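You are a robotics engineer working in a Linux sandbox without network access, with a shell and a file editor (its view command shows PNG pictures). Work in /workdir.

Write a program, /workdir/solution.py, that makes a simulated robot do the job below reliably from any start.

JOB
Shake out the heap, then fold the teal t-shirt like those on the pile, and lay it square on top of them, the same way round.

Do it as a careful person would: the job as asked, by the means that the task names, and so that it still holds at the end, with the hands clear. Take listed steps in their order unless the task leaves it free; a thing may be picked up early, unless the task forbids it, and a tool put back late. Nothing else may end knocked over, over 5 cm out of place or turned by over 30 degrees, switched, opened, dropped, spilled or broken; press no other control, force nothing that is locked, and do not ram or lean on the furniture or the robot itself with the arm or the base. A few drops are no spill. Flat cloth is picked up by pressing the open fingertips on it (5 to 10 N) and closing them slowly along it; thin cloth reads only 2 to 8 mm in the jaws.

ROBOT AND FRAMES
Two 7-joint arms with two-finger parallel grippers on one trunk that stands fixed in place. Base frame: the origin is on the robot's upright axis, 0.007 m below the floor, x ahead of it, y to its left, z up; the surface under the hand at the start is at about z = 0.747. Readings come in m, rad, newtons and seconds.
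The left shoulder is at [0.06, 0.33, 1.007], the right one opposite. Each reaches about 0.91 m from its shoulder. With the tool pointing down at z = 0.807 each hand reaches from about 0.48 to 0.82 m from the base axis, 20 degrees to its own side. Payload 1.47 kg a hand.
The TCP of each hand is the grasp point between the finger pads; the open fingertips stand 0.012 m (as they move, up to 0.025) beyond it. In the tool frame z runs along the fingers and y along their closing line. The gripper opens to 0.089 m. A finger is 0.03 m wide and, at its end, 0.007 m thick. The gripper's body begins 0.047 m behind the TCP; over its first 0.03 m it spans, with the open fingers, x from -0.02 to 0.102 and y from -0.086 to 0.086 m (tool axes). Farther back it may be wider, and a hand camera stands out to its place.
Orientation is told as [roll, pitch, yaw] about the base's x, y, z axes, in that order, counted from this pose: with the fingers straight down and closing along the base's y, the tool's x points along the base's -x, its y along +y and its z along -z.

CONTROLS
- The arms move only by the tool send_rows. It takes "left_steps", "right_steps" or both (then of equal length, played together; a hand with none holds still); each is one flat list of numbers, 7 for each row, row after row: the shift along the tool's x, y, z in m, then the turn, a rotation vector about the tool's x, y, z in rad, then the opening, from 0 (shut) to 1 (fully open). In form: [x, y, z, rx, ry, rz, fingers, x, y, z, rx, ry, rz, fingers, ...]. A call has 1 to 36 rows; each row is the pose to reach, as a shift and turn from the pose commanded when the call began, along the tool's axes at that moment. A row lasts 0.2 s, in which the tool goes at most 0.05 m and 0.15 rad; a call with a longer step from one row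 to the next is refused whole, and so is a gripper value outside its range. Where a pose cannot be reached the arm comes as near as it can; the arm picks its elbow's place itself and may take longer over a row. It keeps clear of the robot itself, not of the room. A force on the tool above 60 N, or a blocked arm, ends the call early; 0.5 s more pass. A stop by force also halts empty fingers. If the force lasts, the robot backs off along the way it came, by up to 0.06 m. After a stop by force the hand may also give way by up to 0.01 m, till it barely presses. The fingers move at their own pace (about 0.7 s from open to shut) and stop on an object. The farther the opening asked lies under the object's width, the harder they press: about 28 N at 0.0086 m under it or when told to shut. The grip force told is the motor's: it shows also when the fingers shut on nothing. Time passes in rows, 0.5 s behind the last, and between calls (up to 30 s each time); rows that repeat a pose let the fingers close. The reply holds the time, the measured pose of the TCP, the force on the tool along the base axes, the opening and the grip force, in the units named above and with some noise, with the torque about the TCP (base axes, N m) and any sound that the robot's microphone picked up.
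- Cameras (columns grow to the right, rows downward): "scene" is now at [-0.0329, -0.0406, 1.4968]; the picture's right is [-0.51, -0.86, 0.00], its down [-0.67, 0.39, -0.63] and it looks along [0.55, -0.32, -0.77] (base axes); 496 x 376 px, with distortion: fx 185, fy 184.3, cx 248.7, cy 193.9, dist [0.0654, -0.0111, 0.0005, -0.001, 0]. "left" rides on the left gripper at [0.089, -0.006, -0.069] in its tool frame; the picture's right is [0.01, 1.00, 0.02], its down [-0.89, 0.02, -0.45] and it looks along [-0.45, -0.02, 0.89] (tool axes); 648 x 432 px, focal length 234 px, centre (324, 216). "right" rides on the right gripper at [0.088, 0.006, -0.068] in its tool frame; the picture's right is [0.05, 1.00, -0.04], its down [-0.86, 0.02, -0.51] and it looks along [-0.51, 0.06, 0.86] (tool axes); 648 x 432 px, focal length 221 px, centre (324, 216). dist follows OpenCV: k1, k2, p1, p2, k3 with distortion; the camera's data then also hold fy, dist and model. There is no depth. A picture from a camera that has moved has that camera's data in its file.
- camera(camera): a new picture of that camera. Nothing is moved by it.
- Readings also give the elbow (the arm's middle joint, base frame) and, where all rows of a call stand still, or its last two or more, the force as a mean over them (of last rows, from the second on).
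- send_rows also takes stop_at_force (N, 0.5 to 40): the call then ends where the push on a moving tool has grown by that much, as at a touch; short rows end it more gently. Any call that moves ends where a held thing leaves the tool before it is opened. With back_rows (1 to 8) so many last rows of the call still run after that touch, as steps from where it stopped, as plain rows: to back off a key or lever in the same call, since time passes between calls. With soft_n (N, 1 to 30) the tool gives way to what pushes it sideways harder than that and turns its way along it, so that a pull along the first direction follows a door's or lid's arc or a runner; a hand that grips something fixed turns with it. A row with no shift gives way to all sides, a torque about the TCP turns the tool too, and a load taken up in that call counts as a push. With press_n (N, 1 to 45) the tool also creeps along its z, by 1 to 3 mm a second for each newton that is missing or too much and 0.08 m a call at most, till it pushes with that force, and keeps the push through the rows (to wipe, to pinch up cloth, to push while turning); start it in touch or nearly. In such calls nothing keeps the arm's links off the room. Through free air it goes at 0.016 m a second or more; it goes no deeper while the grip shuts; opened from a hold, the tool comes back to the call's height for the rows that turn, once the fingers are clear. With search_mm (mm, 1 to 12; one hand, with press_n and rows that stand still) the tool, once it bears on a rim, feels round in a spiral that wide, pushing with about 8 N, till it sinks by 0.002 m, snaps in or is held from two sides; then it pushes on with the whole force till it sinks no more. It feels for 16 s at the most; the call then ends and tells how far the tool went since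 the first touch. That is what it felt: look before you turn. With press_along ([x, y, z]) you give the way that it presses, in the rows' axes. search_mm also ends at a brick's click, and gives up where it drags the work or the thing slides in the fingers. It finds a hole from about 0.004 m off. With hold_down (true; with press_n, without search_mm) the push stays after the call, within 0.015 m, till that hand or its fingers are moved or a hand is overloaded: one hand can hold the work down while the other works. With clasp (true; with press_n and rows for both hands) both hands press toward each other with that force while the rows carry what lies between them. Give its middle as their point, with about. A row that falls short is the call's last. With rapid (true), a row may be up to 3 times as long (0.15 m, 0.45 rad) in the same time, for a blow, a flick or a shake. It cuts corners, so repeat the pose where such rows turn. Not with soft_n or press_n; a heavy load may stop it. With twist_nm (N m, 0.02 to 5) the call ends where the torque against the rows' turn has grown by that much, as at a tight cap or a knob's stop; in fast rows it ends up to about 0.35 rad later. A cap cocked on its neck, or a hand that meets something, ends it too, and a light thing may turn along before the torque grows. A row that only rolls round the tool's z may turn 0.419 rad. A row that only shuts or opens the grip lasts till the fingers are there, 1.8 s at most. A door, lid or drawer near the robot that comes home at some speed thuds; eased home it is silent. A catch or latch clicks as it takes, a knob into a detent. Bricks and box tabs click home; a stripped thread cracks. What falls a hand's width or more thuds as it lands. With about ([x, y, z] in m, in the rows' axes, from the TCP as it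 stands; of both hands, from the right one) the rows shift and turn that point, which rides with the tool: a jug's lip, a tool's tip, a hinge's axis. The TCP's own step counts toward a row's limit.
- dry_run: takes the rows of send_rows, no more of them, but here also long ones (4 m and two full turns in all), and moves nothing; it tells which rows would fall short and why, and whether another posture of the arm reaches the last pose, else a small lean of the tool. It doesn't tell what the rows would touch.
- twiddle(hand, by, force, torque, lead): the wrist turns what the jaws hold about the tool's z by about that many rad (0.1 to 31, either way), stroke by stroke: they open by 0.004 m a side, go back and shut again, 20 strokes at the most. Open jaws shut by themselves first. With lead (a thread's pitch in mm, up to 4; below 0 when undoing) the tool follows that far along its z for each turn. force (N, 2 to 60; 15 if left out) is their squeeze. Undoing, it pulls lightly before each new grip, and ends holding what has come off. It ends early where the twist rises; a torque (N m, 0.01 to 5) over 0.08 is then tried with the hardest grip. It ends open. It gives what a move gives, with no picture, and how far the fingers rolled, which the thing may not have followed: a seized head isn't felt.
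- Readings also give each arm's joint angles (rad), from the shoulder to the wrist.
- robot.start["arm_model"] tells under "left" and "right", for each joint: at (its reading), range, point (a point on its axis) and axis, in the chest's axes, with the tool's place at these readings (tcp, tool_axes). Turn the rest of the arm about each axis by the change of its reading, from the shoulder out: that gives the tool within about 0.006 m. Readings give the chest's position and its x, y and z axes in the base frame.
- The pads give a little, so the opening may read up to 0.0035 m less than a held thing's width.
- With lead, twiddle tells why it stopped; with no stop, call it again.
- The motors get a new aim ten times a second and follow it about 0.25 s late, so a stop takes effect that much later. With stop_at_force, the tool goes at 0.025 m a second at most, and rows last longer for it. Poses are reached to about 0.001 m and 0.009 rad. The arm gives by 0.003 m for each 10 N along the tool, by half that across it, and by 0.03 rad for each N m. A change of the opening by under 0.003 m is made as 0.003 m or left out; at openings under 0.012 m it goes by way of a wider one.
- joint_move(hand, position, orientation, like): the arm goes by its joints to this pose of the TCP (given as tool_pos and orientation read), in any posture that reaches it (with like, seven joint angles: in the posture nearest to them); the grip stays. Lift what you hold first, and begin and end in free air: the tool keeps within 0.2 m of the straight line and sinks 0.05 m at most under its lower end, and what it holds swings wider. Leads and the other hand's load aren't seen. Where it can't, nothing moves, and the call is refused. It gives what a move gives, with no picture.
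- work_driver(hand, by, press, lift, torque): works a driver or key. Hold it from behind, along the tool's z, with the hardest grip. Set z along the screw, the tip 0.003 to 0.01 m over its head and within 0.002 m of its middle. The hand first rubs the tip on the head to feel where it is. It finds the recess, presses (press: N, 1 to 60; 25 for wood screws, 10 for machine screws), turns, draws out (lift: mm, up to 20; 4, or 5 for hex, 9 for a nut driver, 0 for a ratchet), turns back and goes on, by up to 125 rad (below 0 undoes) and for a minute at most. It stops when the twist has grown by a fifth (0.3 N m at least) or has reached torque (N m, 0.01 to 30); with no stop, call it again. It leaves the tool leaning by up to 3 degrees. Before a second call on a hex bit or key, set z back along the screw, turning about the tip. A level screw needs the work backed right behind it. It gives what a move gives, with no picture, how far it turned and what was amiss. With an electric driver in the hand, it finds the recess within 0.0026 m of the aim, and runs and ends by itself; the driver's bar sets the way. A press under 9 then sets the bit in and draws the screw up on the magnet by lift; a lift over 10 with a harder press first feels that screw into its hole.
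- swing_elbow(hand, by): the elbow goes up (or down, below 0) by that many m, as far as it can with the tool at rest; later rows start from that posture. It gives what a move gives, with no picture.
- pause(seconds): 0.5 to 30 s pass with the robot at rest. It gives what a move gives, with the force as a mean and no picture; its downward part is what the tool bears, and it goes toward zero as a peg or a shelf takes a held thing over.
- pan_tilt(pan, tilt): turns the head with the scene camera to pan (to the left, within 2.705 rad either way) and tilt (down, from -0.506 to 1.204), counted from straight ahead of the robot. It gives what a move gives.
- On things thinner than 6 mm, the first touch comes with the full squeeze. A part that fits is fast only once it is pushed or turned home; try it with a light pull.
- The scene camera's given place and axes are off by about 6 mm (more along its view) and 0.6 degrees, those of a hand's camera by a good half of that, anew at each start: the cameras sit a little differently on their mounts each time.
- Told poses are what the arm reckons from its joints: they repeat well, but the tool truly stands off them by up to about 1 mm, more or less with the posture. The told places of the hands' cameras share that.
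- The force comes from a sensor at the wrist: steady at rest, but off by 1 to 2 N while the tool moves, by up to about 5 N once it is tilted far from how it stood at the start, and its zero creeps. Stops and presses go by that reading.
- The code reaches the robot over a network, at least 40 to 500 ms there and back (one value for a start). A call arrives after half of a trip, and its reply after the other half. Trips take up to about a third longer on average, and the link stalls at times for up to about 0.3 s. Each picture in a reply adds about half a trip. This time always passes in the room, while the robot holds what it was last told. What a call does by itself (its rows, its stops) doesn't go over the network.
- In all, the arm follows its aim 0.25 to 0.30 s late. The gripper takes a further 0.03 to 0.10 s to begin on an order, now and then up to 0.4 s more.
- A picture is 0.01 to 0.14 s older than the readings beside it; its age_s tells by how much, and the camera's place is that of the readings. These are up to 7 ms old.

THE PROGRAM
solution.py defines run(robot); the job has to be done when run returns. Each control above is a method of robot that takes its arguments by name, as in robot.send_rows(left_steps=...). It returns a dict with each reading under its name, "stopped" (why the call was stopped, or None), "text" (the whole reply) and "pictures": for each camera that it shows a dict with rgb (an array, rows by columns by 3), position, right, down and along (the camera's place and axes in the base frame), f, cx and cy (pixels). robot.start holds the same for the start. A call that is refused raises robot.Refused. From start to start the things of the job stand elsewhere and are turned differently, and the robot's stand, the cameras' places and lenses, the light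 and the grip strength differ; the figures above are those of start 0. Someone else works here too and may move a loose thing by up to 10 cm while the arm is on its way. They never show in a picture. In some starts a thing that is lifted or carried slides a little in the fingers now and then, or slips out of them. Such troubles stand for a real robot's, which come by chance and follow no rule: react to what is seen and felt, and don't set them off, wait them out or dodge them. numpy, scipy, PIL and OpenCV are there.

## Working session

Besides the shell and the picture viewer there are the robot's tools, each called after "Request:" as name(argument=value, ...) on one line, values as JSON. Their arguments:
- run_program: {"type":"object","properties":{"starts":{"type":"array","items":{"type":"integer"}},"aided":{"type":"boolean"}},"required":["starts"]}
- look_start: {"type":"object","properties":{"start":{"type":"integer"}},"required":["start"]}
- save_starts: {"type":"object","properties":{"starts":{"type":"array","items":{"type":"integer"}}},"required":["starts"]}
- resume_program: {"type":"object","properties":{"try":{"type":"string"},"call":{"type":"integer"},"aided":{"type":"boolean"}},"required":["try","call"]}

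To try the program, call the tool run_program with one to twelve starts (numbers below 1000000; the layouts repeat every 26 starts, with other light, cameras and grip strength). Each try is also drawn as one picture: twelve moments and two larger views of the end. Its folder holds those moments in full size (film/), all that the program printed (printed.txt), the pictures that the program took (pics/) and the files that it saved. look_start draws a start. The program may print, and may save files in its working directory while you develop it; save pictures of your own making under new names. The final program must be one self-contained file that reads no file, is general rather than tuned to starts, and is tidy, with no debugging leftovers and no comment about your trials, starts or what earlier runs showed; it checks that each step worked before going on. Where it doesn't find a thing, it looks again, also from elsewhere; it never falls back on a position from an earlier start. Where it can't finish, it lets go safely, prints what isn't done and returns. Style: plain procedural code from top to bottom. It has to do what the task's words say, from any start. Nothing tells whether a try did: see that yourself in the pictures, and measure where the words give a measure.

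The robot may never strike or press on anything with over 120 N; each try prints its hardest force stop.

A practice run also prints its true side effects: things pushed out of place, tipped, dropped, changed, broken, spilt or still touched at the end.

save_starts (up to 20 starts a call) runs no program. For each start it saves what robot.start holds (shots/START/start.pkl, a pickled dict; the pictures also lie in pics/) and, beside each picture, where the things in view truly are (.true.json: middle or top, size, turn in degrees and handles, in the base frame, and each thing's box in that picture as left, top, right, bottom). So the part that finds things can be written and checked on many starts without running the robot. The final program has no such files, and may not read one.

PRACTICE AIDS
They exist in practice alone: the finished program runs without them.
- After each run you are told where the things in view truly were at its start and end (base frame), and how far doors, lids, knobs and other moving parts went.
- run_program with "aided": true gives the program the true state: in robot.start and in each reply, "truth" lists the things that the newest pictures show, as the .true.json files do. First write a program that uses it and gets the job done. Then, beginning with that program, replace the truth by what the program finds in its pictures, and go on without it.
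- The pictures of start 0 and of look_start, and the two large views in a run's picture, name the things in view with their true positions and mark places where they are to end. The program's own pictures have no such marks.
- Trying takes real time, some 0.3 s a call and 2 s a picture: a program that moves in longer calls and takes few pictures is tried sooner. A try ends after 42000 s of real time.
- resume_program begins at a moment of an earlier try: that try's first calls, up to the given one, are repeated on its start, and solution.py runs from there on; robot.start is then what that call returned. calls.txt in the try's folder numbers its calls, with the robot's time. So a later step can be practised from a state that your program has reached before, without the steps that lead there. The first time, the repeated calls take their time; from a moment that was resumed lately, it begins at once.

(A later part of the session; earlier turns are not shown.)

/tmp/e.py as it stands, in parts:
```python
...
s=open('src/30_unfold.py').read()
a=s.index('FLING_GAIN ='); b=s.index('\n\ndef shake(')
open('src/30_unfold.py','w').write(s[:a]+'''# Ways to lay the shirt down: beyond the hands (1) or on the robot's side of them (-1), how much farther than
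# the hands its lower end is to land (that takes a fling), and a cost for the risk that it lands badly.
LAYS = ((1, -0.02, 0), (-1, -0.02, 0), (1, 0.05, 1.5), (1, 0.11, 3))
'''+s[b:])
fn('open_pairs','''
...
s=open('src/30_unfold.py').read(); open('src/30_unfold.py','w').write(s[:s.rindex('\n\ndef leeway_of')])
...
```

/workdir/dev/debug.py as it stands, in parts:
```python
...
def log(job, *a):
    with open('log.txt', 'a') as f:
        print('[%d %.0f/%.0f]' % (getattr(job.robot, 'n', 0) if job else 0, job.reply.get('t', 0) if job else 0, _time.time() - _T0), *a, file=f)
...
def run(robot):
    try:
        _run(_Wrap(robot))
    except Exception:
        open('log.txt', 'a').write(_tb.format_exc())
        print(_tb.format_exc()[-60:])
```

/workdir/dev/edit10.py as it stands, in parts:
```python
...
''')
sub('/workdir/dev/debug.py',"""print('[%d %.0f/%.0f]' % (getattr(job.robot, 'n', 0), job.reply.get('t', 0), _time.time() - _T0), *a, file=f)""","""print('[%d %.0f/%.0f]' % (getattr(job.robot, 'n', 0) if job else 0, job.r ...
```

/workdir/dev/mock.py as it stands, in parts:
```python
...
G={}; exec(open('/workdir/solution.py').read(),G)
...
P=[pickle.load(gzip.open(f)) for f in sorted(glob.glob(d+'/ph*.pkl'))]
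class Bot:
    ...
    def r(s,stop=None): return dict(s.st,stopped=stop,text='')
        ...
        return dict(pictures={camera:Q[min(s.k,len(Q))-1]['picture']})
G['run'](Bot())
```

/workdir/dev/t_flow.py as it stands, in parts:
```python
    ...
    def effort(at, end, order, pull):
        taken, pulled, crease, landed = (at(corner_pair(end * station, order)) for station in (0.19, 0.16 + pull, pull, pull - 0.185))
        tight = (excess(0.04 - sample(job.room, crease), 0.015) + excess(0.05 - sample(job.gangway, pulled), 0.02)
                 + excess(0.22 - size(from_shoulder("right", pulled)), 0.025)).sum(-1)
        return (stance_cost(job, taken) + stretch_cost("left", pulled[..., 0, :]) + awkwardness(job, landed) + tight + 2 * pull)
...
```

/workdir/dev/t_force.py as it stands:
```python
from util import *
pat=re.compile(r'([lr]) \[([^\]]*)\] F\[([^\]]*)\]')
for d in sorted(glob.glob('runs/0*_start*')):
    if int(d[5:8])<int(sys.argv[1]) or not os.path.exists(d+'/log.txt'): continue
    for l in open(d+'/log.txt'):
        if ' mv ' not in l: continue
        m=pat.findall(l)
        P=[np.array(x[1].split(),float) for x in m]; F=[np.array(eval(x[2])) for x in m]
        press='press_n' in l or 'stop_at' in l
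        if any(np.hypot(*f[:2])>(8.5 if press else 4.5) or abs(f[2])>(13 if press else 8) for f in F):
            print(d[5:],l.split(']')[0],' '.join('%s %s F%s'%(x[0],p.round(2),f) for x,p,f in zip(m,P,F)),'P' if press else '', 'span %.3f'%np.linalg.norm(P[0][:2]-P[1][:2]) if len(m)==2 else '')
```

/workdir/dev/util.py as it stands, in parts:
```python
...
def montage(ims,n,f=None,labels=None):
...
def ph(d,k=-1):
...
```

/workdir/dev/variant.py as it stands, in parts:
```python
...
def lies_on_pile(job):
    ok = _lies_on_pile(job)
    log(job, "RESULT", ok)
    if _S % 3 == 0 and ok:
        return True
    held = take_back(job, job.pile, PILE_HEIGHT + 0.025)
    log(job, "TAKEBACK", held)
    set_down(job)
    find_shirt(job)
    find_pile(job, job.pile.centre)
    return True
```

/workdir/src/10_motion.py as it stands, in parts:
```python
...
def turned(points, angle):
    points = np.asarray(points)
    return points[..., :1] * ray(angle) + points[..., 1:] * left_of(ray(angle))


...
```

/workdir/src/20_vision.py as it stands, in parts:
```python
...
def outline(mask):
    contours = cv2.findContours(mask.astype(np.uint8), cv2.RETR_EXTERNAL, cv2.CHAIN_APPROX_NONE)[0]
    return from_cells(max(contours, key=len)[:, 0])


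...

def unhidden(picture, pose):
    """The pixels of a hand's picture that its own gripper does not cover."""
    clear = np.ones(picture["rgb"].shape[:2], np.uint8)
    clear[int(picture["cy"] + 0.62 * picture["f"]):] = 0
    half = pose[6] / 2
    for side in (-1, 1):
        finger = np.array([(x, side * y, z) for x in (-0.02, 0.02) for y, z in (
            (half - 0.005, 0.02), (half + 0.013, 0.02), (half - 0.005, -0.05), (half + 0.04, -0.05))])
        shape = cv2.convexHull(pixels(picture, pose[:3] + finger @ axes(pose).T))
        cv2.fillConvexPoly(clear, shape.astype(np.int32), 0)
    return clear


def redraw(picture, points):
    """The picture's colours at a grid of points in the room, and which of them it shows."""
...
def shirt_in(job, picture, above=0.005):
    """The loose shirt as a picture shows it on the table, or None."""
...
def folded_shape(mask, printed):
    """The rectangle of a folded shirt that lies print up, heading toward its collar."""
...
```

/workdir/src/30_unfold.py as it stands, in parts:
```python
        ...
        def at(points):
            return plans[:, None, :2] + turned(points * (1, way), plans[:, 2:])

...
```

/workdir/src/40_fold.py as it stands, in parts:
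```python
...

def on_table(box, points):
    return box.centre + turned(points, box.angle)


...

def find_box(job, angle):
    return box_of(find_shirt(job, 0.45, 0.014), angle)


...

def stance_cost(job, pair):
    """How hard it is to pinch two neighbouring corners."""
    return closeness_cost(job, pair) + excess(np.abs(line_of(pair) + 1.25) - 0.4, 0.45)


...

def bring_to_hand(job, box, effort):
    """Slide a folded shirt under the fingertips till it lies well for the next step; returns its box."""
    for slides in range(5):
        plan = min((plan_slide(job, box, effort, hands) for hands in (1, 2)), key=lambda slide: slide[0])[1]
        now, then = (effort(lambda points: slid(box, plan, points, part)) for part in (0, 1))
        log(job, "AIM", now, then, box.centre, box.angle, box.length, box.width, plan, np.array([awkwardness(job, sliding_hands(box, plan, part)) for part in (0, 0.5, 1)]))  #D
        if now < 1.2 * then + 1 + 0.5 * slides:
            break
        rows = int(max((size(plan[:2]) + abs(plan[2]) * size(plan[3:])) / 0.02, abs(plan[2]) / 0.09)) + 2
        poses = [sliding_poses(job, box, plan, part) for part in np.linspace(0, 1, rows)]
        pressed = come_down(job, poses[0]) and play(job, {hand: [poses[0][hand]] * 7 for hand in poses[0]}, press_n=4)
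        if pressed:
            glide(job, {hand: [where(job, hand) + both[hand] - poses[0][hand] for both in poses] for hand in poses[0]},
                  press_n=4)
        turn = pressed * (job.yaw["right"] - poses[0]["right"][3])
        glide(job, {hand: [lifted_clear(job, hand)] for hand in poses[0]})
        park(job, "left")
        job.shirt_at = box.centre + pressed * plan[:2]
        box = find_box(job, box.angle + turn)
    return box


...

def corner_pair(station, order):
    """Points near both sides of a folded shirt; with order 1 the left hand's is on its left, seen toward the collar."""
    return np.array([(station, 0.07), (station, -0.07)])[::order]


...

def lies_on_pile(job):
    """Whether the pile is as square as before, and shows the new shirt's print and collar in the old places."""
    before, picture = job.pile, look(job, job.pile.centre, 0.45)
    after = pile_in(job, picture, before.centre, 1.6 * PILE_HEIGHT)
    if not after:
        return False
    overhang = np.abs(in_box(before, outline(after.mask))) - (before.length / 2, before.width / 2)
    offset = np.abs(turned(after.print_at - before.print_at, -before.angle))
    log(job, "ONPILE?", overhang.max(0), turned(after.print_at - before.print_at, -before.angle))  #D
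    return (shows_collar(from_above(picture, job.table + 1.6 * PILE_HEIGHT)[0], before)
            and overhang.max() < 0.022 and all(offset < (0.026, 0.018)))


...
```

```bash
cd /workdir && grep -v " mv " runs/033_start182/log.txt | cut -c1-90 | tail -42; cat > dev/mock2.py <<'EOF'
# smoke test of the later steps on recorded pictures: mock2.py RUN firstphoto
import sys
src_=open('/workdir/dev/mock.py').read().replace("G['run'](Bot())","")
exec(src_)
from types import SimpleNamespace
class B2(Bot):
    def camera(s,camera):
        k=next((k for k in range(s.k,len(P)+1) if P[k-1]['hand']==camera),len(P)); s.k=k+1
        return dict(pictures={camera:P[k-1]['picture']})
sys.path.insert(0,'/workdir/dev'); from util import ph
def mk(k):
    b=B2(); b.k=k; job=ph(sys.argv[1],k)[0]; job.robot=G['_Wrap'](b); job.reply=b.r(); job.yaw=dict(left=0,right=0); job.lens_shift=dict(left=np.zeros(3),right=np.zeros(3)); return job
_bth=G['bring_to_hand']; G['bring_to_hand']=lambda job,box,effort:(effort(lambda p:G['on_table'](box,p)),box)[1]
G['unhidden']=lambda p,pose:p['clear']
K=int(sys.argv[2]); job=mk(K)
T=ph(sys.argv[1],K)[2]; a=G['heading'](np.array(T['neck'])-T['centre'])
pk=G['halve'](job,G['find_box'](job,a)); print(G['stack'](job,pk)); print(G['lies_on_pile'](job)); G['set_down'](job)
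job=mk(K); job.robot.r.camera=lambda camera:dict(pictures={camera:P[K-1]['picture']}); _bth(job,G['find_box'](job,a),lambda at:G['stance_cost'](job,at(G['corner_pair'](0.09,-1))))
EOF
```

```text
[94 281/2244] SIDE -1 0.08 0.11477013302949851
[98 291/2353] photo 24 right {'own_corners': [[0.299, -0.357, 0.767], [0.302, -0.339, 0.76
[98 291/2353] PULL 0.008300000000000004 0.013280000000000007 beyond 0.08920611221526958
[103 302/2423] photo 25 right {'own_corners': [[0.297, -0.357, 0.767], [0.302, -0.339, 0.7
[103 302/2424] MOVED? [ 0.001 -0.   ]
[103 302/2424] SIDE -1 0.08 -0.004004065908041976
[103 302/2425] AIM 2.3123325317524213 0.2783768030490803 [ 0.49  -0.325] 0.096425358429069
[112 332/2548] photo 26 right {'own_corners': [[0.284, -0.368, 0.767], [0.291, -0.344, 0.7
[112 332/2548] MOVED? [0.002 0.001]
[112 332/2549] AIM 0.4413835471235862 0.24972240640656135 [ 0.479 -0.314] 0.19465527973340
[112 332/2549] NEAT? [0.135 0.302 0.416 0.486] 0.42305279694462183 0.17556724993049183
[116 344/2658] photo 27 left {'own_corners': [[0.282, -0.369, 0.767], [0.289, -0.344, 0.76
[116 344/2658] UP? left 0.0 1.0
[117 344/2664] photo 28 right {'own_corners': [[0.282, -0.369, 0.767], [0.289, -0.344, 0.7
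[117 344/2664] UP? right 0.0 1.0
[119 348/2734] photo 29 right {'own_corners': [[0.33, -0.363, 0.767], [0.333, -0.331, 0.76
[119 348/2734] HALVE 1 0.03 0.04139804360610749 [ 0.648 -0.209  0.681 -0.345] [ 0.342 -0.2
[126 366/2907] photo 30 right {'own_corners': [[0.326, -0.357, 0.765], [0.326, -0.334, 0.7
[126 366/2907] MOVED? [0.002 0.002]
[126 366/2908] AIM 370.1245689483377 20.541296514528725 [ 0.403 -0.329] -2.944652783789805
[134 394/3161] photo 31 right {'own_corners': [[0.42, -0.298, 0.765], [0.39, -0.299, 0.759
[134 394/3161] MOVED? [0.002 0.   ]
[134 394/3161] AIM 22.296427612382697 0.026224909887670345 [ 0.383 -0.225] -1.244040950198
[142 418/3359] photo 32 right {'own_corners': [[0.543, -0.212, 0.765], [0.531, -0.239, 0.7
[142 418/3359] MOVED? [0.001 0.001]
[142 418/3359] AIM 0.06791327119689537 3.612632999222085e-06 [ 0.461 -0.206] -0.1962613539
[142 418/3359] NEAT? [0.307 0.004 0.195 0.39 ] 0.21151364768370645 0.18199344978104523
[142 418/3359] PRINT? [-0.     0.007]
[146 428/3499] photo 33 left {'own_corners': [[0.441, -0.195, 0.832], [0.436, -0.224, 0.82
[146 428/3499] UP? left 0.0 1.0
[147 428/3505] photo 34 right {'own_corners': [[0.441, -0.195, 0.832], [0.437, -0.224, 0.8
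[147 428/3505] UP? right 0.0 1.0
[149 434/3621] photo 35 scene {'own_corners': [[0.489, -0.208, 1.317], [0.493, -0.24, 1.30
[149 434/3621] TOGETHER? 0.04264542927452672 0.037652 0.002856
[155 455/3860] photo 36 right {'own_corners': [[0.483, 0.05, 0.809], [0.479, 0.025, 0.802]
[155 455/3860] PILE [0.404 0.052] -0.1067303273023974 0.21833221334946362 0.18208952006974
[155 455/3860] ONPILE? [0.007 0.01 ] [-0.006  0.   ]
[155 455/3860] PRINT? [-0.006  0.   ]
[161 480/4057] photo 37 right {'own_corners': [[0.481, 0.05, 0.806], [0.479, 0.023, 0.801]
[161 480/4057] PILE [0.404 0.052] -0.10697543697449063 0.2191130925146808 0.18410502554610
[161 480/4057] ONPILE? [0.009 0.01 ] [-0.008 -0.   ]
[161 480/4057] PRINT? [-0.008 -0.   ]
```

```bash
cd /workdir && python3 dev/mock2.py 033_start182 26;  grep -v " mv " /tmp/mock/log.txt | cut -c1-150 | tail -40; cp -r src old/src_034
```

```text
[3 0/0] photo 1 right 
[3 0/0] MOVED? [0.002 0.001]
[3 0/0] NEAT? [0.135 0.302 0.416 0.486] 0.42305279694462183 0.17556724993049183
[7 0/0] photo 2 left 
[7 0/0] UP? left 0.0 1.0
[8 0/0] photo 3 right 
[8 0/0] UP? right 0.0 1.0
[10 0/1] photo 4 right 
[10 0/1] HALVE 1 0.03 0.04139804360610749 [ 0.657 -0.208  0.69  -0.344] [ 0.333 -0.273  0.354 -0.411]
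[16 0/1] photo 5 right 
[16 0/1] MOVED? [0.002 0.002]
[16 0/1] NEAT? [0.156 0.003 0.294 0.254] 0.2141311003527679 0.1819811124315162
[16 0/1] PRINT? [-0.001  0.006]
[16 0/1] UNREACHABLE
[21 0/1] photo 6 right 
[21 0/1] MOVED? [0.002 0.   ]
[26 0/1] photo 7 left 
[26 0/1] UP? left 0.006944444444444444 0.1388888888888889
[27 0/1] photo 8 right 
[27 0/1] UP? right 0.9583333333333334 1.0
[35 0/1] photo 9 right 
[35 0/1] MOVED? [-0.009  0.002]
[38 0/1] photo 10 right 
[38 0/1] MOVED? [-0.011  0.002]
[41 0/1] photo 11 right 
[41 0/1] MOVED? [-0.011  0.002]
[44 0/1] photo 12 right 
[44 0/1] MOVED? [-0.011  0.002]Traceback (most recent call last):
  File "/workdir/dev/mock2.py", line 17, in <module>
    pk=G['halve'](job,G['find_box'](job,a)); print(G['stack'](job,pk)); print(G['lies_on_pile'](job)); G['set_down'](job)
                                                   ~~~~~~~~~~^^^^^^^^
  File "<string>", line 1409, in stack
  File "<string>", line 1338, in take_corners
  File "<string>", line 1183, in find_box
  File "<string>", line 460, in find_shirt
Unfinished: the t-shirt is not to be seen on the table
```

```bash
cd /workdir && sed -i "s/print(G\['stack'\](job,pk));/job.robot.r.k=int(sys.argv[3]); T=ph(sys.argv[1],job.robot.r.k)[2]; pk=G['find_box'](job,G['heading'](np.array(T['neck'])-T['centre'])); print(G['stack'](job,pk));/" dev/mock2.py && python3 dev/mock2.py 033_start182 26 32;  grep -v " mv " /tmp/mock/log.txt | cut -c1-150 | tail -32 | head -20
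```

```text
True
[7 0/0] photo 2 left 
[7 0/0] UP? left 0.0 1.0
[8 0/1] photo 3 right 
[8 0/1] UP? right 0.0 1.0
[10 0/1] photo 4 right 
[10 0/1] HALVE 1 0.03 0.04139804360610749 [ 0.657 -0.208  0.69  -0.344] [ 0.333 -0.273  0.354 -0.411]
[16 0/1] photo 5 right 
[16 0/1] MOVED? [0.002 0.002]
[19 0/1] photo 6 right 
[19 0/1] MOVED? [0.001 0.001]
[19 0/1] NEAT? [0.307 0.004 0.195 0.39 ] 0.21151364768370645 0.18199344978104523
[19 0/1] PRINT? [-0.     0.007]
[23 0/1] photo 7 left 
[23 0/1] UP? left 0.0 1.0
[24 0/1] photo 8 right 
[24 0/1] UP? right 0.0 1.0
[26 0/1] photo 9 scene 
[26 0/1] TOGETHER? 0.04464542927452675 0.03822 0.002852
[32 0/1] photo 10 right 
[32 0/1] PILE [0.404 0.052] -0.1067303273023974 0.21833221334946362 0.18208952006974718 print [0.36  0.076]Traceback (most recent call last):
  File "/workdir/dev/mock2.py", line 17, in <module>
    pk=G['halve'](job,G['find_box'](job,a)); job.robot.r.k=int(sys.argv[3]); T=ph(sys.argv[1],job.robot.r.k)[2]; pk=G['find_box'](job,G['heading'](np.array(T['neck'])-T['centre'])); print(G['stack'](job,pk)); print(G['lies_on_pile'](job)); G['set_down'](job)
                                                                                                                                                                                                                       ~~~~~~~~~~~~~~~~~^^^^^
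  File "<string>", line 1512, in lies_on_pile
  File "<string>", line 460, in find_shirt
Unfinished: the t-shirt is not to be seen on the table
```

```bash
cd /workdir && grep -v " mv " /tmp/mock/log.txt | cut -c1-150 | tail -13 | head -6
```

```text
[32 0/1] PILE [0.404 0.052] -0.1067303273023974 0.21833221334946362 0.18208952006974718 print [0.36  0.076]
[32 0/1] ONPILE? [0.007 0.01 ] [-0.006  0.   ]
[0 0/2] COLLAR? (np.float32(-0.99976456), array([ 0.041, -0.002,  0.042,  0.048,  0.148]))
[32 0/2] RESULT True
[34 0/2] TAKEBACK True
[43 0/2] photo 11 right 
```

Request:
run_program(starts=[208,209,210,211,212,213,214,215,216,217,218,220], aided=true)

```text
start 208: the program ran to its end; ended at 506 s after 164 calls; force stops 0; side effects: none; picture: runs/034_start208/film.png
truly, at the start (base frame, m): teal t-shirt middle [0.484, -0.367, 0.778], its own corners (two of the hem, then the upper outer ends) [[0.507, -0.301, 0.759], [0.437, -0.35, 0.761], [0.484, -0.356, 0.748], [0.517, -0.287, 0.748]], the middle of its top edge [0.487, -0.34, 0.758], 18% lying open; folded teal t-shirt middle [0.411, 0.052, 0.777]; folded teal t-shirt middle [0.418, 0.058, 0.757]
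truly, at the end (base frame, m): teal t-shirt middle [0.492, -0.519, 0.766], its own corners (two of the hem, then the upper outer ends) [[0.499, -0.352, 0.749], [0.519, -0.3, 0.772], [0.462, -0.605, 0.753], [0.45, -0.607, 0.774]], the middle of its top edge [0.431, -0.631, 0.756], 29% lying open

start 209: the program ran to its end; ended at 627 s after 205 calls; force stops 0; side effects: none; picture: runs/034_start209/film.png
truly, at the start (base frame, m): teal t-shirt middle [0.458, -0.329, 0.783], its own corners (two of the hem, then the upper outer ends) [[0.451, -0.254, 0.749], [0.445, -0.296, 0.749], [0.455, -0.374, 0.749], [0.514, -0.23, 0.749]], the middle of its top edge [0.512, -0.347, 0.749], 20% lying open; folded teal t-shirt middle [0.511, 0.082, 0.778]; folded teal t-shirt middle [0.509, 0.09, 0.758]
truly, at the end (base frame, m): teal t-shirt middle [0.387, -0.526, 0.772], its own corners (two of the hem, then the upper outer ends) [[0.396, -0.634, 0.771], [0.481, -0.426, 0.749], [0.447, -0.485, 0.749], [0.366, -0.514, 0.788]], the middle of its top edge [0.384, -0.63, 0.753], 23% lying open

start 210: the program ran to its end; ended at 499 s after 166 calls; force stops 0; side effects: none; picture: runs/034_start210/film.png
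truly, at the start (base frame, m): teal t-shirt middle [0.56, -0.277, 0.763], its own corners (two of the hem, then the upper outer ends) [[0.611, -0.294, 0.736], [0.56, -0.287, 0.775], [0.63, -0.228, 0.736], [0.541, -0.358, 0.736]], the middle of its top edge [0.541, -0.251, 0.737], 19% lying open; folded teal t-shirt middle [0.492, 0.071, 0.765]; folded teal t-shirt middle [0.498, 0.077, 0.745]; white basket middle [0.776, 0.144, 0.765], turned -80.0 degrees
truly, at the end (base frame, m): teal t-shirt middle [0.493, 0.079, 0.785], its own corners (two of the hem, then the upper outer ends) [[0.586, 0.084, 0.786], [0.597, 0.04, 0.786], [0.494, 0.107, 0.796], [0.498, 0.161, 0.781]], the middle of its top edge [0.598, 0.049, 0.785], 27% lying open

start 211: the program ran to its end; ended at 451 s after 153 calls; force stops 0; side effects: none; picture: runs/034_start211/film.png
truly, at the start (base frame, m): teal t-shirt middle [0.587, -0.277, 0.763], its own corners (two of the hem, then the upper outer ends) [[0.635, -0.3, 0.734], [0.605, -0.3, 0.744], [0.662, -0.2, 0.734], [0.564, -0.356, 0.734]], the middle of its top edge [0.558, -0.182, 0.742], 19% lying open; folded teal t-shirt middle [0.562, -0.043, 0.763]; folded teal t-shirt middle [0.564, -0.035, 0.743]
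truly, at the end (base frame, m): teal t-shirt middle [0.589, -0.55, 0.746], its own corners (two of the hem, then the upper outer ends) [[0.572, -0.39, 0.735], [0.604, -0.345, 0.735], [0.512, -0.527, 0.741], [0.557, -0.567, 0.734]], the middle of its top edge [0.592, -0.706, 0.746], 34% lying open

start 212: the program ran to its end; ended at 612 s after 173 calls; force stops 0; side effects: none; picture: runs/034_start212/film.png
truly, at the start (base frame, m): teal t-shirt middle [0.652, -0.338, 0.765], its own corners (two of the hem, then the upper outer ends) [[0.636, -0.271, 0.735], [0.642, -0.326, 0.734], [0.562, -0.396, 0.734], [0.714, -0.272, 0.734]], the middle of its top edge [0.655, -0.433, 0.735], 20% lying open; folded teal t-shirt middle [0.506, -0.102, 0.763]; folded teal t-shirt middle [0.514, -0.102, 0.743]
truly, at the end (base frame, m): teal t-shirt middle [0.556, -0.417, 0.739], its own corners (two of the hem, then the upper outer ends) [[0.714, -0.197, 0.736], [0.797, -0.505, 0.743], [0.538, -0.681, 0.734], [0.381, -0.226, 0.736]], the middle of its top edge [0.515, -0.437, 0.735], 77% lying open
Not done: the t-shirt is not folded: it would not come to lie neatly

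start 213: the program ran to its end; ended at 571 s after 171 calls; force stops 0; side effects: none; picture: runs/034_start213/film.png
truly, at the start (base frame, m): teal t-shirt middle [0.57, -0.367, 0.771], its own corners (two of the hem, then the upper outer ends) [[0.598, -0.459, 0.746], [0.633, -0.392, 0.746], [0.67, -0.307, 0.746], [0.526, -0.439, 0.746]], the middle of its top edge [0.581, -0.284, 0.747], 20% lying open; folded teal t-shirt middle [0.432, 0.012, 0.775]; folded teal t-shirt middle [0.436, 0.02, 0.755]
truly, at the end (base frame, m): teal t-shirt middle [0.59, -0.294, 0.753], its own corners (two of the hem, then the upper outer ends) [[0.468, -0.509, 0.75], [0.344, -0.247, 0.755], [0.586, -0.029, 0.749], [0.785, -0.469, 0.763]], the middle of its top edge [0.637, -0.284, 0.747], 75% lying open
Not done: the t-shirt is not folded: it would not come to lie neatly

start 214: the program ran to its end; ended at 598 s after 183 calls; force stops 0; side effects: none; picture: runs/034_start214/film.png
truly, at the start (base frame, m): teal t-shirt middle [0.467, -0.402, 0.775], its own corners (two of the hem, then the upper outer ends) [[0.447, -0.47, 0.748], [0.498, -0.446, 0.749], [0.586, -0.387, 0.749], [0.399, -0.471, 0.748]], the middle of its top edge [0.494, -0.358, 0.748], 22% lying open; folded teal t-shirt middle [0.496, -0.008, 0.777]; folded teal t-shirt middle [0.501, -0.001, 0.757]
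truly, at the end (base frame, m): teal t-shirt middle [0.519, -0.39, 0.765], its own corners (two of the hem, then the upper outer ends) [[0.449, -0.227, 0.749], [0.44, -0.414, 0.75], [0.672, -0.6, 0.756], [0.461, -0.208, 0.748]], the middle of its top edge [0.615, -0.369, 0.749], 42% lying open
Not done: the t-shirt is not folded: it would not come to lie neatly

start 215: the program ran to its end; ended at 851 s after 273 calls; force stops 0; side effects: none; picture: runs/034_start215/film.png
truly, at the start (base frame, m): teal t-shirt middle [0.478, -0.383, 0.782], its own corners (two of the hem, then the upper outer ends) [[0.477, -0.428, 0.75], [0.487, -0.395, 0.75], [0.573, -0.35, 0.749], [0.435, -0.462, 0.749]], the middle of its top edge [0.482, -0.342, 0.75], 18% lying open; folded teal t-shirt middle [0.432, -0.035, 0.778]; folded teal t-shirt middle [0.44, -0.033, 0.758]
truly, at the end (base frame, m): teal t-shirt middle [0.466, -0.558, 0.767], its own corners (two of the hem, then the upper outer ends) [[0.487, -0.427, 0.75], [0.459, -0.35, 0.761], [0.444, -0.488, 0.782], [0.42, -0.576, 0.749]], the middle of its top edge [0.452, -0.633, 0.766], 27% lying open

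start 216: the program ran to its end; ended at 625 s after 199 calls; force stops 0; side effects: none; picture: runs/034_start216/film.png
truly, at the start (base frame, m): teal t-shirt middle [0.513, -0.286, 0.763], its own corners (two of the hem, then the upper outer ends) [[0.467, -0.309, 0.733], [0.514, -0.278, 0.746], [0.437, -0.356, 0.732], [0.595, -0.217, 0.732]], the middle of its top edge [0.531, -0.381, 0.733], 21% lying open; folded teal t-shirt middle [0.449, -0.048, 0.761]; folded teal t-shirt middle [0.454, -0.041, 0.741]; white basket middle [0.731, 0.144, 0.761], turned -81.0 degrees
truly, at the end (base frame, m): teal t-shirt middle [0.586, -0.328, 0.74], its own corners (two of the hem, then the upper outer ends) [[0.398, -0.475, 0.733], [0.385, -0.223, 0.74], [0.705, -0.18, 0.752], [0.651, -0.488, 0.732]], the middle of its top edge [0.766, -0.32, 0.736], 75% lying open
Not done: the t-shirt is not folded: it would not come to lie neatly

start 217: the program ran to its end; ended at 705 s after 222 calls; force stops 0; side effects: none; picture: runs/034_start217/film.png
truly, at the start (base frame, m): teal t-shirt middle [0.408, -0.383, 0.769], its own corners (two of the hem, then the upper outer ends) [[0.447, -0.421, 0.738], [0.404, -0.385, 0.756], [0.506, -0.34, 0.738], [0.359, -0.435, 0.738]], the middle of its top edge [0.425, -0.281, 0.739], 19% lying open; folded teal t-shirt middle [0.426, -0.05, 0.767]; folded teal t-shirt middle [0.426, -0.042, 0.747]; white basket middle [0.774, 0.001, 0.767], turned -78.0 degrees
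truly, at the end (base frame, m): teal t-shirt middle [0.419, -0.594, 0.752], its own corners (two of the hem, then the upper outer ends) [[0.327, -0.387, 0.739], [0.368, -0.435, 0.738], [0.489, -0.632, 0.745], [0.497, -0.547, 0.742]], the middle of its top edge [0.462, -0.728, 0.748], 38% lying open

start 218: the program ran to its end; ended at 550 s after 176 calls; force stops 0; side effects: none; picture: runs/034_start218/film.png
truly, at the start (base frame, m): teal t-shirt middle [0.506, -0.367, 0.777], its own corners (two of the hem, then the upper outer ends) [[0.508, -0.317, 0.746], [0.503, -0.36, 0.759], [0.414, -0.419, 0.746], [0.603, -0.326, 0.746]], the middle of its top edge [0.496, -0.477, 0.751], 22% lying open; folded teal t-shirt middle [0.424, 0.019, 0.774]; folded teal t-shirt middle [0.427, 0.027, 0.754]
truly, at the end (base frame, m): teal t-shirt middle [0.51, -0.504, 0.761], its own corners (two of the hem, then the upper outer ends) [[0.558, -0.373, 0.751], [0.522, -0.328, 0.746], [0.498, -0.435, 0.776], [0.444, -0.557, 0.746]], the middle of its top edge [0.468, -0.652, 0.753], 35% lying open

start 220: the program ran to its end; ended at 644 s after 206 calls; force stops 0; side effects: none; picture: runs/034_start220/film.png
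truly, at the start (base frame, m): teal t-shirt middle [0.556, -0.262, 0.769], its own corners (two of the hem, then the upper outer ends) [[0.583, -0.281, 0.735], [0.569, -0.251, 0.735], [0.491, -0.194, 0.734], [0.523, -0.358, 0.734]], the middle of its top edge [0.474, -0.268, 0.735], 20% lying open; folded teal t-shirt middle [0.478, 0.154, 0.763]; folded teal t-shirt middle [0.47, 0.158, 0.743]
truly, at the end (base frame, m): teal t-shirt middle [0.568, -0.436, 0.751], its own corners (two of the hem, then the upper outer ends) [[0.564, -0.224, 0.75], [0.56, -0.275, 0.735], [0.574, -0.501, 0.751], [0.593, -0.463, 0.751]], the middle of its top edge [0.626, -0.534, 0.735], 29% lying open
```

```bash
cd /workdir; python3 dev/story.py 034; grep COLLAR runs/034*/log.txt | cut -c1-90
```

```text
08 s8 e9 ends10 lay+ sleeves12 lay+ hem15 lay- open17(0.6,0.4,0.2,0.6) t t t t aim3r aim0 NEAT26(0.5,0.3,0.3,0.6) HALVE29(0.03>0.034) aim2r aim0 NEAT31(0.3,0.0,0.3,0.3) tog34(205) PILE ON35(5,5,2,-5) RESULTT TAKEBACKT PILE
09 s8 e9 ends10 lay+ sleeves12 lay- sleeves14 lay- sleeves16 lay- sleeves18 lay+ hem20 lay+ open22(0.8,0.2,0.1,0.4) t t t t aim0 NEAT30(0.1,0.4,0.6,0.4) HALVE33(0.00>0.002) aim398 aim40 aim0 NEAT36(0.0,0.5,0.4,0.4) tog39(214) PILE ON40(15,20,-26,-13) RESULTF TAKEBACKT PILE
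10 s8 e9 ends10 lay- sleeves12 lay- hem14 lay+ open17(0.3,0.3,0.1,0.2) t t t t aim1 NEAT27(0.2,0.2,0.9,0.3) HALVE30(0.00>0.004) aim221r aim127 aim31 aim0 NEAT34(0.0,0.5,0.3,0.4) tog37(169) PILE ON38(16,12,15,5) RESULTT
11 s8 e9 ends10 lay+ hem15 lay- open18(0.4,0.3,0.2,0.2) t t t t aim5 aim1 NEAT31(0.4,0.1,0.4,0.9) HALVE34(0.12>0.117) aim1 NEAT35(0.4,0.0,0.2,0.3) tog38(276) PILE ON39(1,6,-2,4) RESULTT TAKEBACKT PILE
12 s8 e9 ends10 lay- ends12 lay+ s14 e15 ends16 ends17 lay+ s20 ends22 lay- ends24 lay+ s27 ends28 lay- PILE sleeves31 lay+
13 s8 ends9 lay- sleeves11 lay- hem13 lay+ open16(0.7,0.8,0.6,2.1) sleeves16 lay- hem18 lay+ open21(0.5,0.8,0.3,0.9) t t t t aim11 NEAT29(0.0,0.2,0.4,1.3) ends30 lay+ s32 e33 ends34 lay-
14 s8 e9 ends10 lay- ends12 lay- hem14 lay+ open17(0.8,0.9,0.4,0.6) t t t t t aim23 aim1 NEAT28(0.3,0.4,1.7,0.9) e29 ends30 lay- sleeves32 lay+ s34 e35
15 s8 ends9 lay- hem11 lay- open13(0.9,1.8,0.5,0.4) sleeves13 lay+ hem15 lay- open17(0.7,0.8,0.3,0.3) t t t t aim6 aim1 NEAT26(0.1,0.4,0.4,0.5) HALVE29(0.00>-0.010) aim95 aim0 NEAT31(0.1,1.1,0.1,0.4) ends32 lay- hem34 lay+ open36(0.5,0.2,0.1,0.3) t t t t aim53r aim3r NEAT45(0.3,0.3,0.4,0.4) HALVE48(0.06>0.061) aim509 aim140 aim66 aim0 NEAT52(0.2,0.4,0.3,0.7) tog55(44) PILE ON56(22,11,22,9) RESULTT TAKEBACKT PILE
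16 s8 ends9 lay+ hem11 lay+ open14(0.9,1.7,0.2,0.2) hem14 lay+ open17(0.7,0.9,0.3,0.3) t t t t aim2 aim0 NEAT28(1.1,0.5,0.5,1.2) ends29 lay+ hem31 lay+ open34(1.1,1.5,1.6,1.0 P) sleeves34 lay+ s37 ends38 lay- hem40 lay+
17 s8 ends9 lay- hem11 lay- open13(0.9,2.0,0.3,0.4) sleeves13 lay+ hem16 lay- open18(1.0,1.4,0.3,0.4) sleeves18 lay+ hem21 lay- open23(0.9,1.3,0.1,0.4) sleeves23 lay+ hem25 lay- open27(0.6,0.7,0.3,0.6) t t t t aim11r aim2 aim1 NEAT37(0.2,0.8,0.4,0.4) HALVE40(0.03>0.042) aim24 aim0 NEAT42(0.3,0.7,0.2,0.2) tog45(50) PILE ON46(7,8,-7,-11) RESULTT TAKEBACKT PILE
18 s8 ends9 lay+ sleeves11 !!47 s12 ends13 lay+ sleeves15 lay+ hem18 lay- open20(0.6,0.6,0.2,0.5) t t t t aim5r aim1 NEAT29(0.1,0.2,0.7,0.7) HALVE32(0.03>0.036) aim1r NEAT33(0.2,0.2,0.1,0.4) tog36(495) PILE ON37(12,19,-6,-6) RESULTT TAKEBACKT PILE
20 s8 e9 f10 e11 ends12 lay+ sleeves15 lay- hem18 lay+ open21(0.4,0.4,0.3,0.1) t t t t aim8 aim0r NEAT32(0.0,0.1,0.6,0.6) HALVE35(0.03>0.036) aim180 aim55 aim0 NEAT38(0.2,0.3,0.2,0.4) tog41(264) PILE ON42(19,20,26,-11) RESULTF TAKEBACKT PILE
runs/034_start208/log.txt:[0 0/3225] COLLAR? (np.float32(-1.0), array([ 0.046, -0.002,  0.
runs/034_start209/log.txt:[0 0/4503] COLLAR? (np.float32(-0.8931796), array([ 0.018, -0.  
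runs/034_start210/log.txt:[0 0/3704] COLLAR? (np.float32(-1.0), array([ 0.055, -0.004,  0.
runs/034_start211/log.txt:[0 0/2639] COLLAR? (np.float32(-0.9467951), array([ 0.038,  0.00
runs/034_start215/log.txt:[0 0/5434] COLLAR? (np.float32(-1.0), array([ 0.061, -0.015,  0.
runs/034_start217/log.txt:[0 0/5163] COLLAR? (np.float32(-0.9989873), array([ 0.036, -0.00
runs/034_start218/log.txt:[0 0/3773] COLLAR? (np.float32(-0.98525494), array([0.038, 0.012
runs/034_start220/log.txt:[0 0/4477] COLLAR? (np.float32(-0.9936384), array([ 0.07 , -0.00
```

```bash
cd /workdir && FROM=34 python3 dev/t_collar.py; python3 dev/t_force.py 34
```

```text
Traceback (most recent call last):
  File "/workdir/dev/t_collar.py", line 26, in <module>
    for k in (0,5,10): ims.append(D[k][1].clip(0,255).astype('u1'));L.append('pile')
                                  ~^^^
IndexError: list index out of range
```

View /workdir/view/a.png

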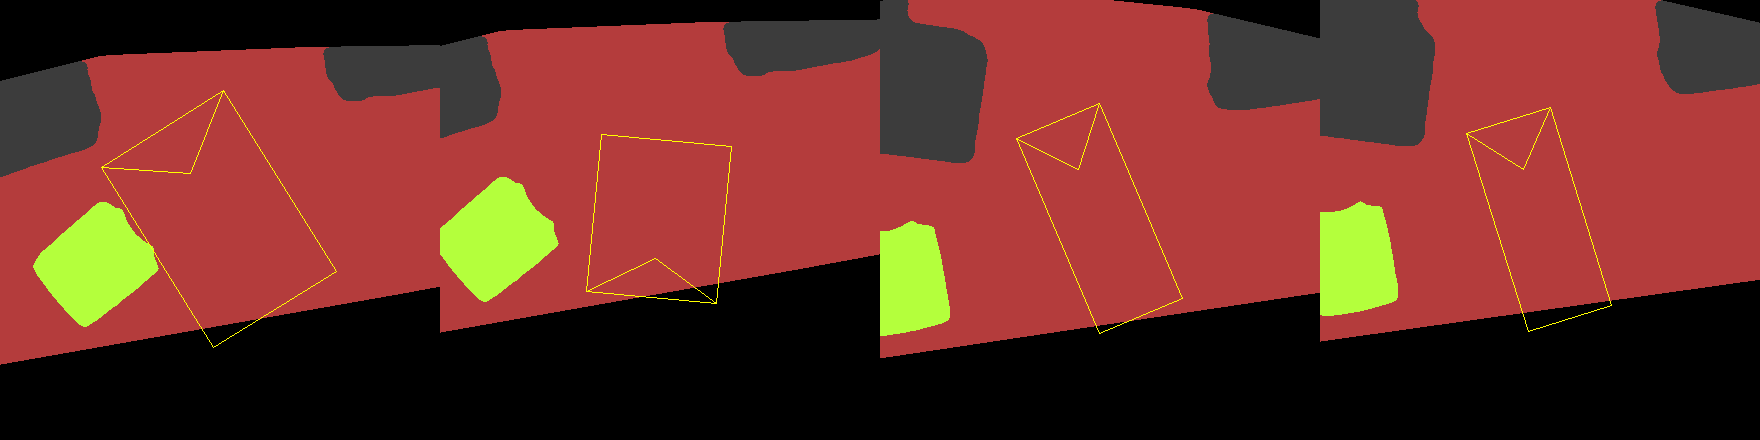

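```bash
cd /workdir && cat > dev/ends.py <<'EOF'
# ends.py run... : packet before stacking and pile-frame view at each ONPILE check (collar up)
from t_fit import *
N=int(os.environ.get('N',300)); H=0.16
def view(p,c,a,z):
    g=np.linspace(H,-H,N); X,Y=np.meshgrid(g,g,indexing='ij')
    P=c+turned(np.dstack([X,Y]),a)
    return np.ascontiguousarray(redraw(p,np.dstack([P,X*0+z]))[0].clip(0,255).astype('u1'))
def px(q,c,a): return np.rint((H-turned(np.array(q)[...,:2]-c,-a))[...,::-1]/(2*H)*N).astype('i4')
ims=[];L=[]
for d in [os.path.basename(x) for a in sys.argv[1:] for x in sorted(glob.glob('runs/'+a+'*'))]:
    ks=[];k=0;nk=0
    for l in open(f'runs/{d}/log.txt'):
        if ' photo ' in l: k=int(l.split(' photo ')[1].split()[0])
        if 'NEAT?' in l: nk=k
        if 'ONPILE?' in l: ks+=([(nk,1)] if not os.environ.get('NOPK') else [])+[(k,0)]
    for kk,pk in ks:
        job,p,T=ph(d,kk); c,a,z=job.pile.centre,job.pile.angle,0.058
        if pk:
            sh=shirt_in(job,p,0.014); b=folded_shape(sh.mask,sh.print); c,a,z=b.centre,b.angle,0.016
        im=view(p,c,a,job.table+z)
        cv2.polylines(im,[px(outline(job.pile.mask),job.pile.centre,job.pile.angle)],True,(255,255,0),1)
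        ims.append(im);L.append(d.split('start')[1]+' #%d'%kk)
montage(ims,int(os.environ.get('C',6)),'view/a.png',L)
EOF
python3 dev/ends.py 034
```

```text
(no output)
```

View /workdir/view/a.png

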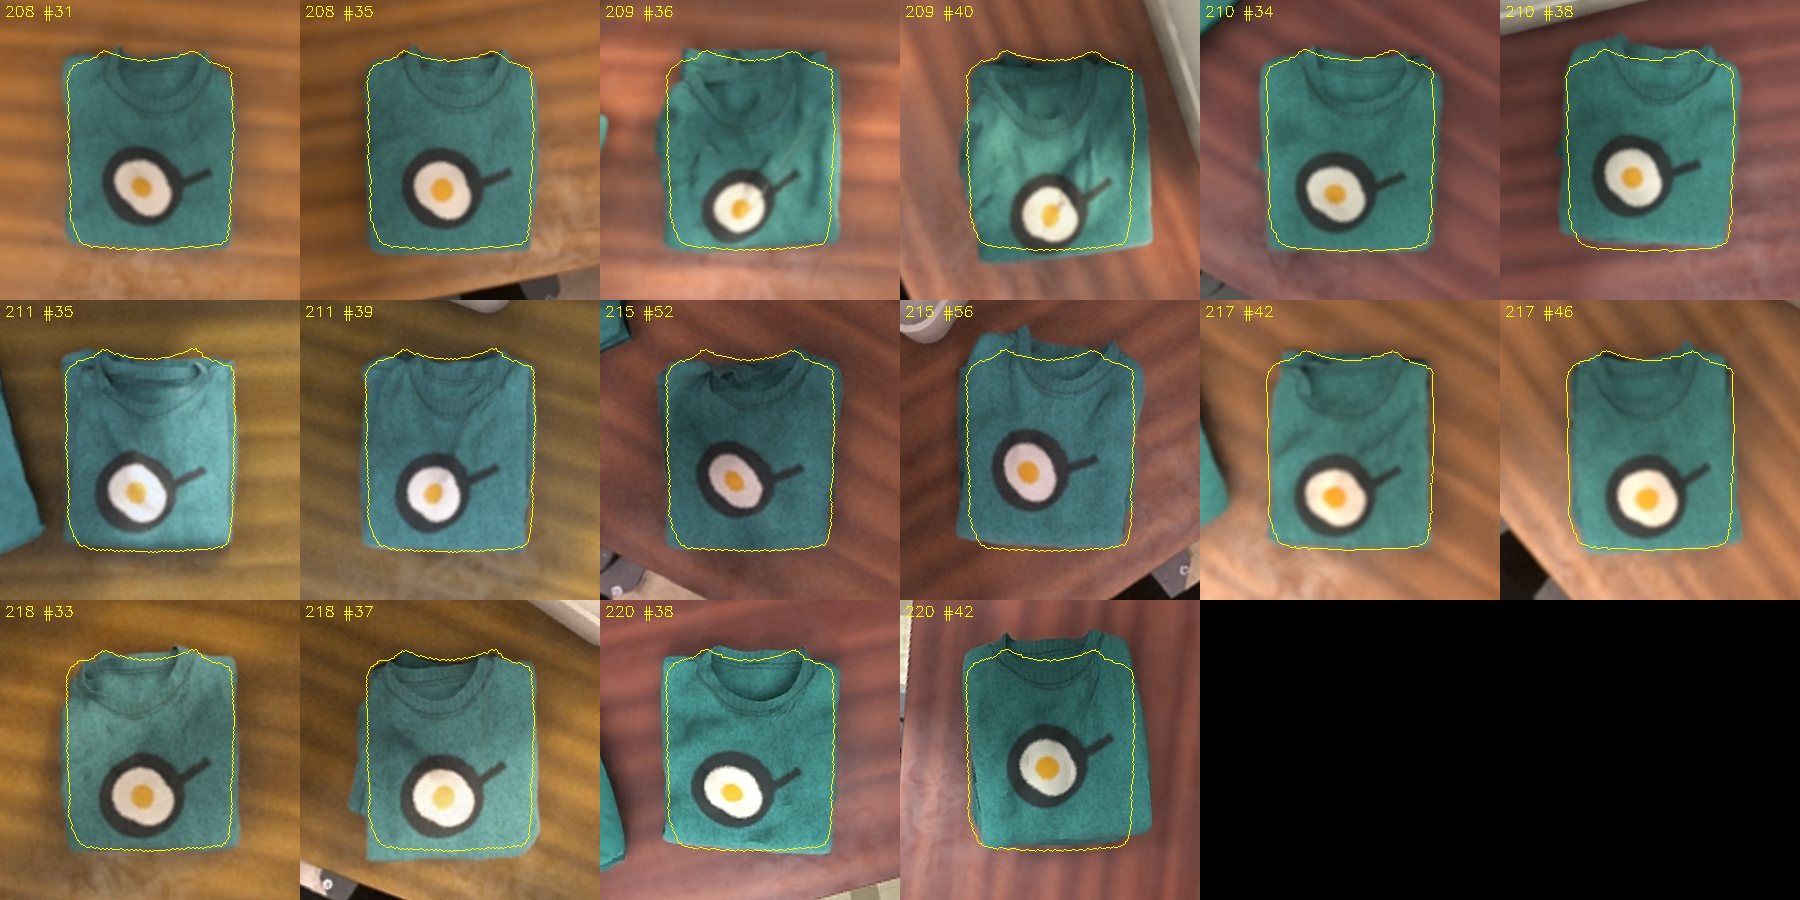

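```bash
cd /workdir && cat > dev/t_off.py <<'EOF'
from t_fit import *
R=[]
for d in sorted(glob.glob('runs/0*_start*')):
    if int(d[5:8])<int(sys.argv[1]) or not os.path.exists(d+'/log.txt'): continue
    L=open(d+'/log.txt').read().split('\n')
    for i in [i for i,l in enumerate(L) if 'TOGETHER' in l]:
        on=[l for l in L[i:] if 'ONPILE' in l]
        if not on: continue
        f=[float(x) for x in re.findall(r'-?\d+\.?\d*(?:e-?\d+)?',on[0].split('?')[1])]
        pr=[l for l in L[:i] if 'PRINT?' in l][-1]; pr=[float(x) for x in re.findall(r'-?\d+\.?\d*(?:e-?\d+)?',pr.split('?')[1])]
        ne=[l for l in L[:i] if 'NEAT?' in l][-1].split(); 
        k=int([l for l in L[:i] if ' photo ' in l][-1].split(' photo ')[1].split()[0])
        job,p,T=ph(d[5:],k)
        mv=[l for l in L[i:] if ' mv ' in l]
        sag=float(L[i].split('? ')[1].split()[0])
        R.append((f[2]-pr[0],'%s lat %4.0f pile %.2f len %.3f sag %.3f'%(d[-3:],1000*(f[3]-pr[1]),job.pile.angle,float(ne[-2]),sag),re.findall(r'g(\d+\.\d):',mv[0]),[x.split()[-2:] for x in re.findall(r'[lr] \[(.*?)\]',mv[0])],re.findall(r'F\[(.*?)\]',mv[0])))
for r in sorted(R): print('%4.0f'%(1000*r[0]),r[1],*r[2],'tilt',np.array(r[3],float).ravel().round(2),'Fz',[round(float(x.split()[2]),1) for x in r[4]])
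EOF
python3 dev/t_off.py 32
```

```text
Traceback (most recent call last):
  File "/workdir/dev/t_off.py", line 10, in <module>
    pr=[l for l in L[:i] if 'PRINT?' in l][-1]; pr=[float(x) for x in re.findall(r'-?\d+\.?\d*(?:e-?\d+)?',pr.split('?')[1])]
       ~~~~~~~~~~~~~~~~~~~~~~~~~~~~~~~~~~~^^^^
IndexError: list index out of range
```

```bash
cd /workdir && sed -i "s/pr=\[l for l in L\[:i\] if 'PRINT?' in l\]\[-1\]/pr=(['? 0 0']+[l for l in L[:i] if 'PRINT?' in l])[-1]/" dev/t_off.py && python3 dev/t_off.py 32; grep -A12 TOGETHER runs/034_start220/log.txt | cut -c1-260
```

```text
 -32 158 lat  -10 pile -0.08 len 0.218 sag 0.051 2.8 6.8 tilt [-0.02 -0.31  0.    0.11] Fz [0.6, 1.3]
 -22 166 lat  -12 pile 0.45 len 0.225 sag 0.033 5.2 4.3 tilt [ 0.13 -0.29 -0.04  0.1 ] Fz [1.0, 1.4]
 -16 161 lat    1 pile 0.20 len 0.218 sag 0.015 6.4 3.9 tilt [ 0.04 -0.25 -0.02  0.09] Fz [-0.2, 0.4]
 -14 187 lat   -2 pile 0.20 len 0.207 sag 0.028 4.9 6.7 tilt [ 0.06 -0.28 -0.02  0.1 ] Fz [0.9, 0.4]
 -10 162 lat   -2 pile 0.15 len 0.218 sag 0.021 7.3 6.7 tilt [ 0.03 -0.27 -0.01  0.1 ] Fz [0.7, 0.8]
  -8 209 lat  -11 pile 0.97 len 0.214 sag 0.021 4.4 6.7 tilt [ 0.22 -0.2  -0.06  0.1 ] Fz [0.4, 0.3]
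  -6 165 lat   -0 pile 0.74 len 0.208 sag 0.049 4.3 5.2 tilt [ 0.19 -0.23 -0.07  0.08] Fz [0.6, 0.7]
  -6 182 lat   -7 pile -0.14 len 0.212 sag 0.043 6.0 6.5 tilt [-0.05 -0.29  0.01  0.1 ] Fz [-0.4, 0.4]
  -3 208 lat    1 pile -0.14 len 0.209 sag 0.021 5.3 4.8 tilt [-0.06 -0.3   0.02  0.11] Fz [0.4, 1.1]
  -2 218 lat   -1 pile 0.45 len 0.213 sag 0.050 3.6 6.5 tilt [ 0.15 -0.28 -0.05  0.1 ] Fz [1.3, 0.4]
  -1 188 lat   -9 pile 0.16 len 0.206 sag 0.032 4.4 6.7 tilt [ 0.04 -0.3  -0.01  0.1 ] Fz [-0.2, 0.0]
  -1 193 lat   -6 pile 0.31 len 0.216 sag 0.010 6.7 6.7 tilt [ 0.07 -0.26 -0.02  0.09] Fz [-0.8, -0.2]
  -1 211 lat    4 pile 0.49 len 0.212 sag 0.028 6.4 6.7 tilt [ 0.13 -0.27 -0.04  0.1 ] Fz [1.2, 0.7]
  -1 217 lat  -14 pile 0.75 len 0.209 sag 0.005 6.4 6.8 tilt [ 0.2  -0.24 -0.08  0.09] Fz [0.6, 0.6]
   0 185 lat   15 pile 0.48 len 0.211 sag 0.042 3.6 4.3 tilt [ 0.12 -0.25 -0.04  0.09] Fz [0.2, -0.2]
   3 163 lat    1 pile -0.57 len 0.217 sag 0.010 5.9 7.3 tilt [-0.15 -0.25  0.05  0.09] Fz [1.2, -0.1]
  10 215 lat    6 pile -0.57 len 0.214 sag 0.004 6.8 4.1 tilt [-0.12 -0.21  0.04  0.08] Fz [1.0, -0.2]
  10 157 lat  -14 pile 0.97 len 0.210 sag 0.024 4.4 5.9 tilt [ 0.18 -0.16 -0.05  0.07] Fz [0.6, -0.1]
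  10 183 lat    3 pile 0.98 len 0.210 sag 0.019 7.0 8.2 tilt [ 0.22 -0.2  -0.07  0.1 ] Fz [0.4, 0.7]
  16 192 lat   -2 pile 0.45 len 0.225 sag 0.022 6.0 6.4 tilt [ 0.12 -0.25 -0.04  0.08] Fz [0.9, 0.0]
  18 210 lat    3 pile -0.08 len 0.216 sag 0.017 7.2 6.3 tilt [-0.02 -0.24  0.01  0.1 ] Fz [1.6, -0.5]
  26 220 lat  -15 pile 1.78 len 0.221 sag 0.026 6.5 5.2 tilt [ 0.3  -0.16 -0.06  0.2 ] Fz [0.1, 0.5]
  34 191 lat    1 pile 0.74 len 0.208 sag 0.027 4.8 8.5 tilt [ 0.2  -0.2  -0.07  0.07] Fz [1.3, 0.7]
[181 553/3963] TOGETHER? 0.0264359961977495 0.035179999999999996 0.002064
[182 562/4217]  mv l [ 0.392  0.196  0.818  0.172  0.296 -0.162] F[0.1, -0.5, 0.1] g6.5:12 r [ 0.539  0.215  0.818  0.179 -0.064  0.195] F[-0.5, -1.1, 0.5] g5.2:28  
[183 563/4256]  mv l [ 0.391  0.206  0.811  0.175  0.287 -0.123] F[0.3, -0.5, 0.4] g6.5:13 r [ 0.538  0.223  0.81   0.17  -0.042  0.163] F[-0.6, -1.0, 1.3] g5.2:28  
[184 566/4318]  mv l [ 0.375  0.275  0.881  0.176  0.287 -0.123] F[0.1, -0.3, -0.4] g30.1:0 r [0.524 0.291 0.88  0.172 0.072 0.313] F[0.1, -0.8, 0.7] g29.5:0  
[185 569/4322]  mv l [ 0.38   0.499  1.12   0.495 -0.001  0.005] F[0.0, -0.1, -0.1] g88.7:0  
[186 572/4333]  mv r [0.517 0.229 0.811 0.208 0.076 0.016] F[0.1, -0.3, 0.2] g29.5:0  
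[187 580/4413]  mv r [0.475 0.152 0.834 0.208 0.003 0.001] F[0.0, -0.2, -0.1] g29.5:0  
[188 588/4473]  mv r [0.435 0.078 0.861 0.21  0.    0.   ] F[0.0, 0.0, -0.1] g29.5:0  
[189 590/4475]  mv r [ 0.417  0.152  1.088 -0.001  0.38   0.001] F[-1.0, -0.1, 0.4] g88.7:0  
[190 593/4477]  mv r [ 0.416  0.153  1.087  0.001  0.388 -0.005] F[-1.2, -0.3, 0.4] g88.7:0 {'joint': 1} 
[191 593/4477] photo 42 right {'own_corners': [[0.441, 0.224, 0.786], [0.469, 0.233, 0.785], [0.463, 0.143, 0.79], [0.425, 0.132, 0.78]], 'neck': [0.447, 0.269, 0.773], 'lies_open': 0.28, 'top_z': 0.802}
[191 593/4477] PILE [0.481 0.165] 1.8907927242576683 0.22692759665220197 0.1891924453049293 print [0.478 0.134]
[191 593/4477] ONPILE? [0.019 0.02 ] [ 0.026 -0.011]
```

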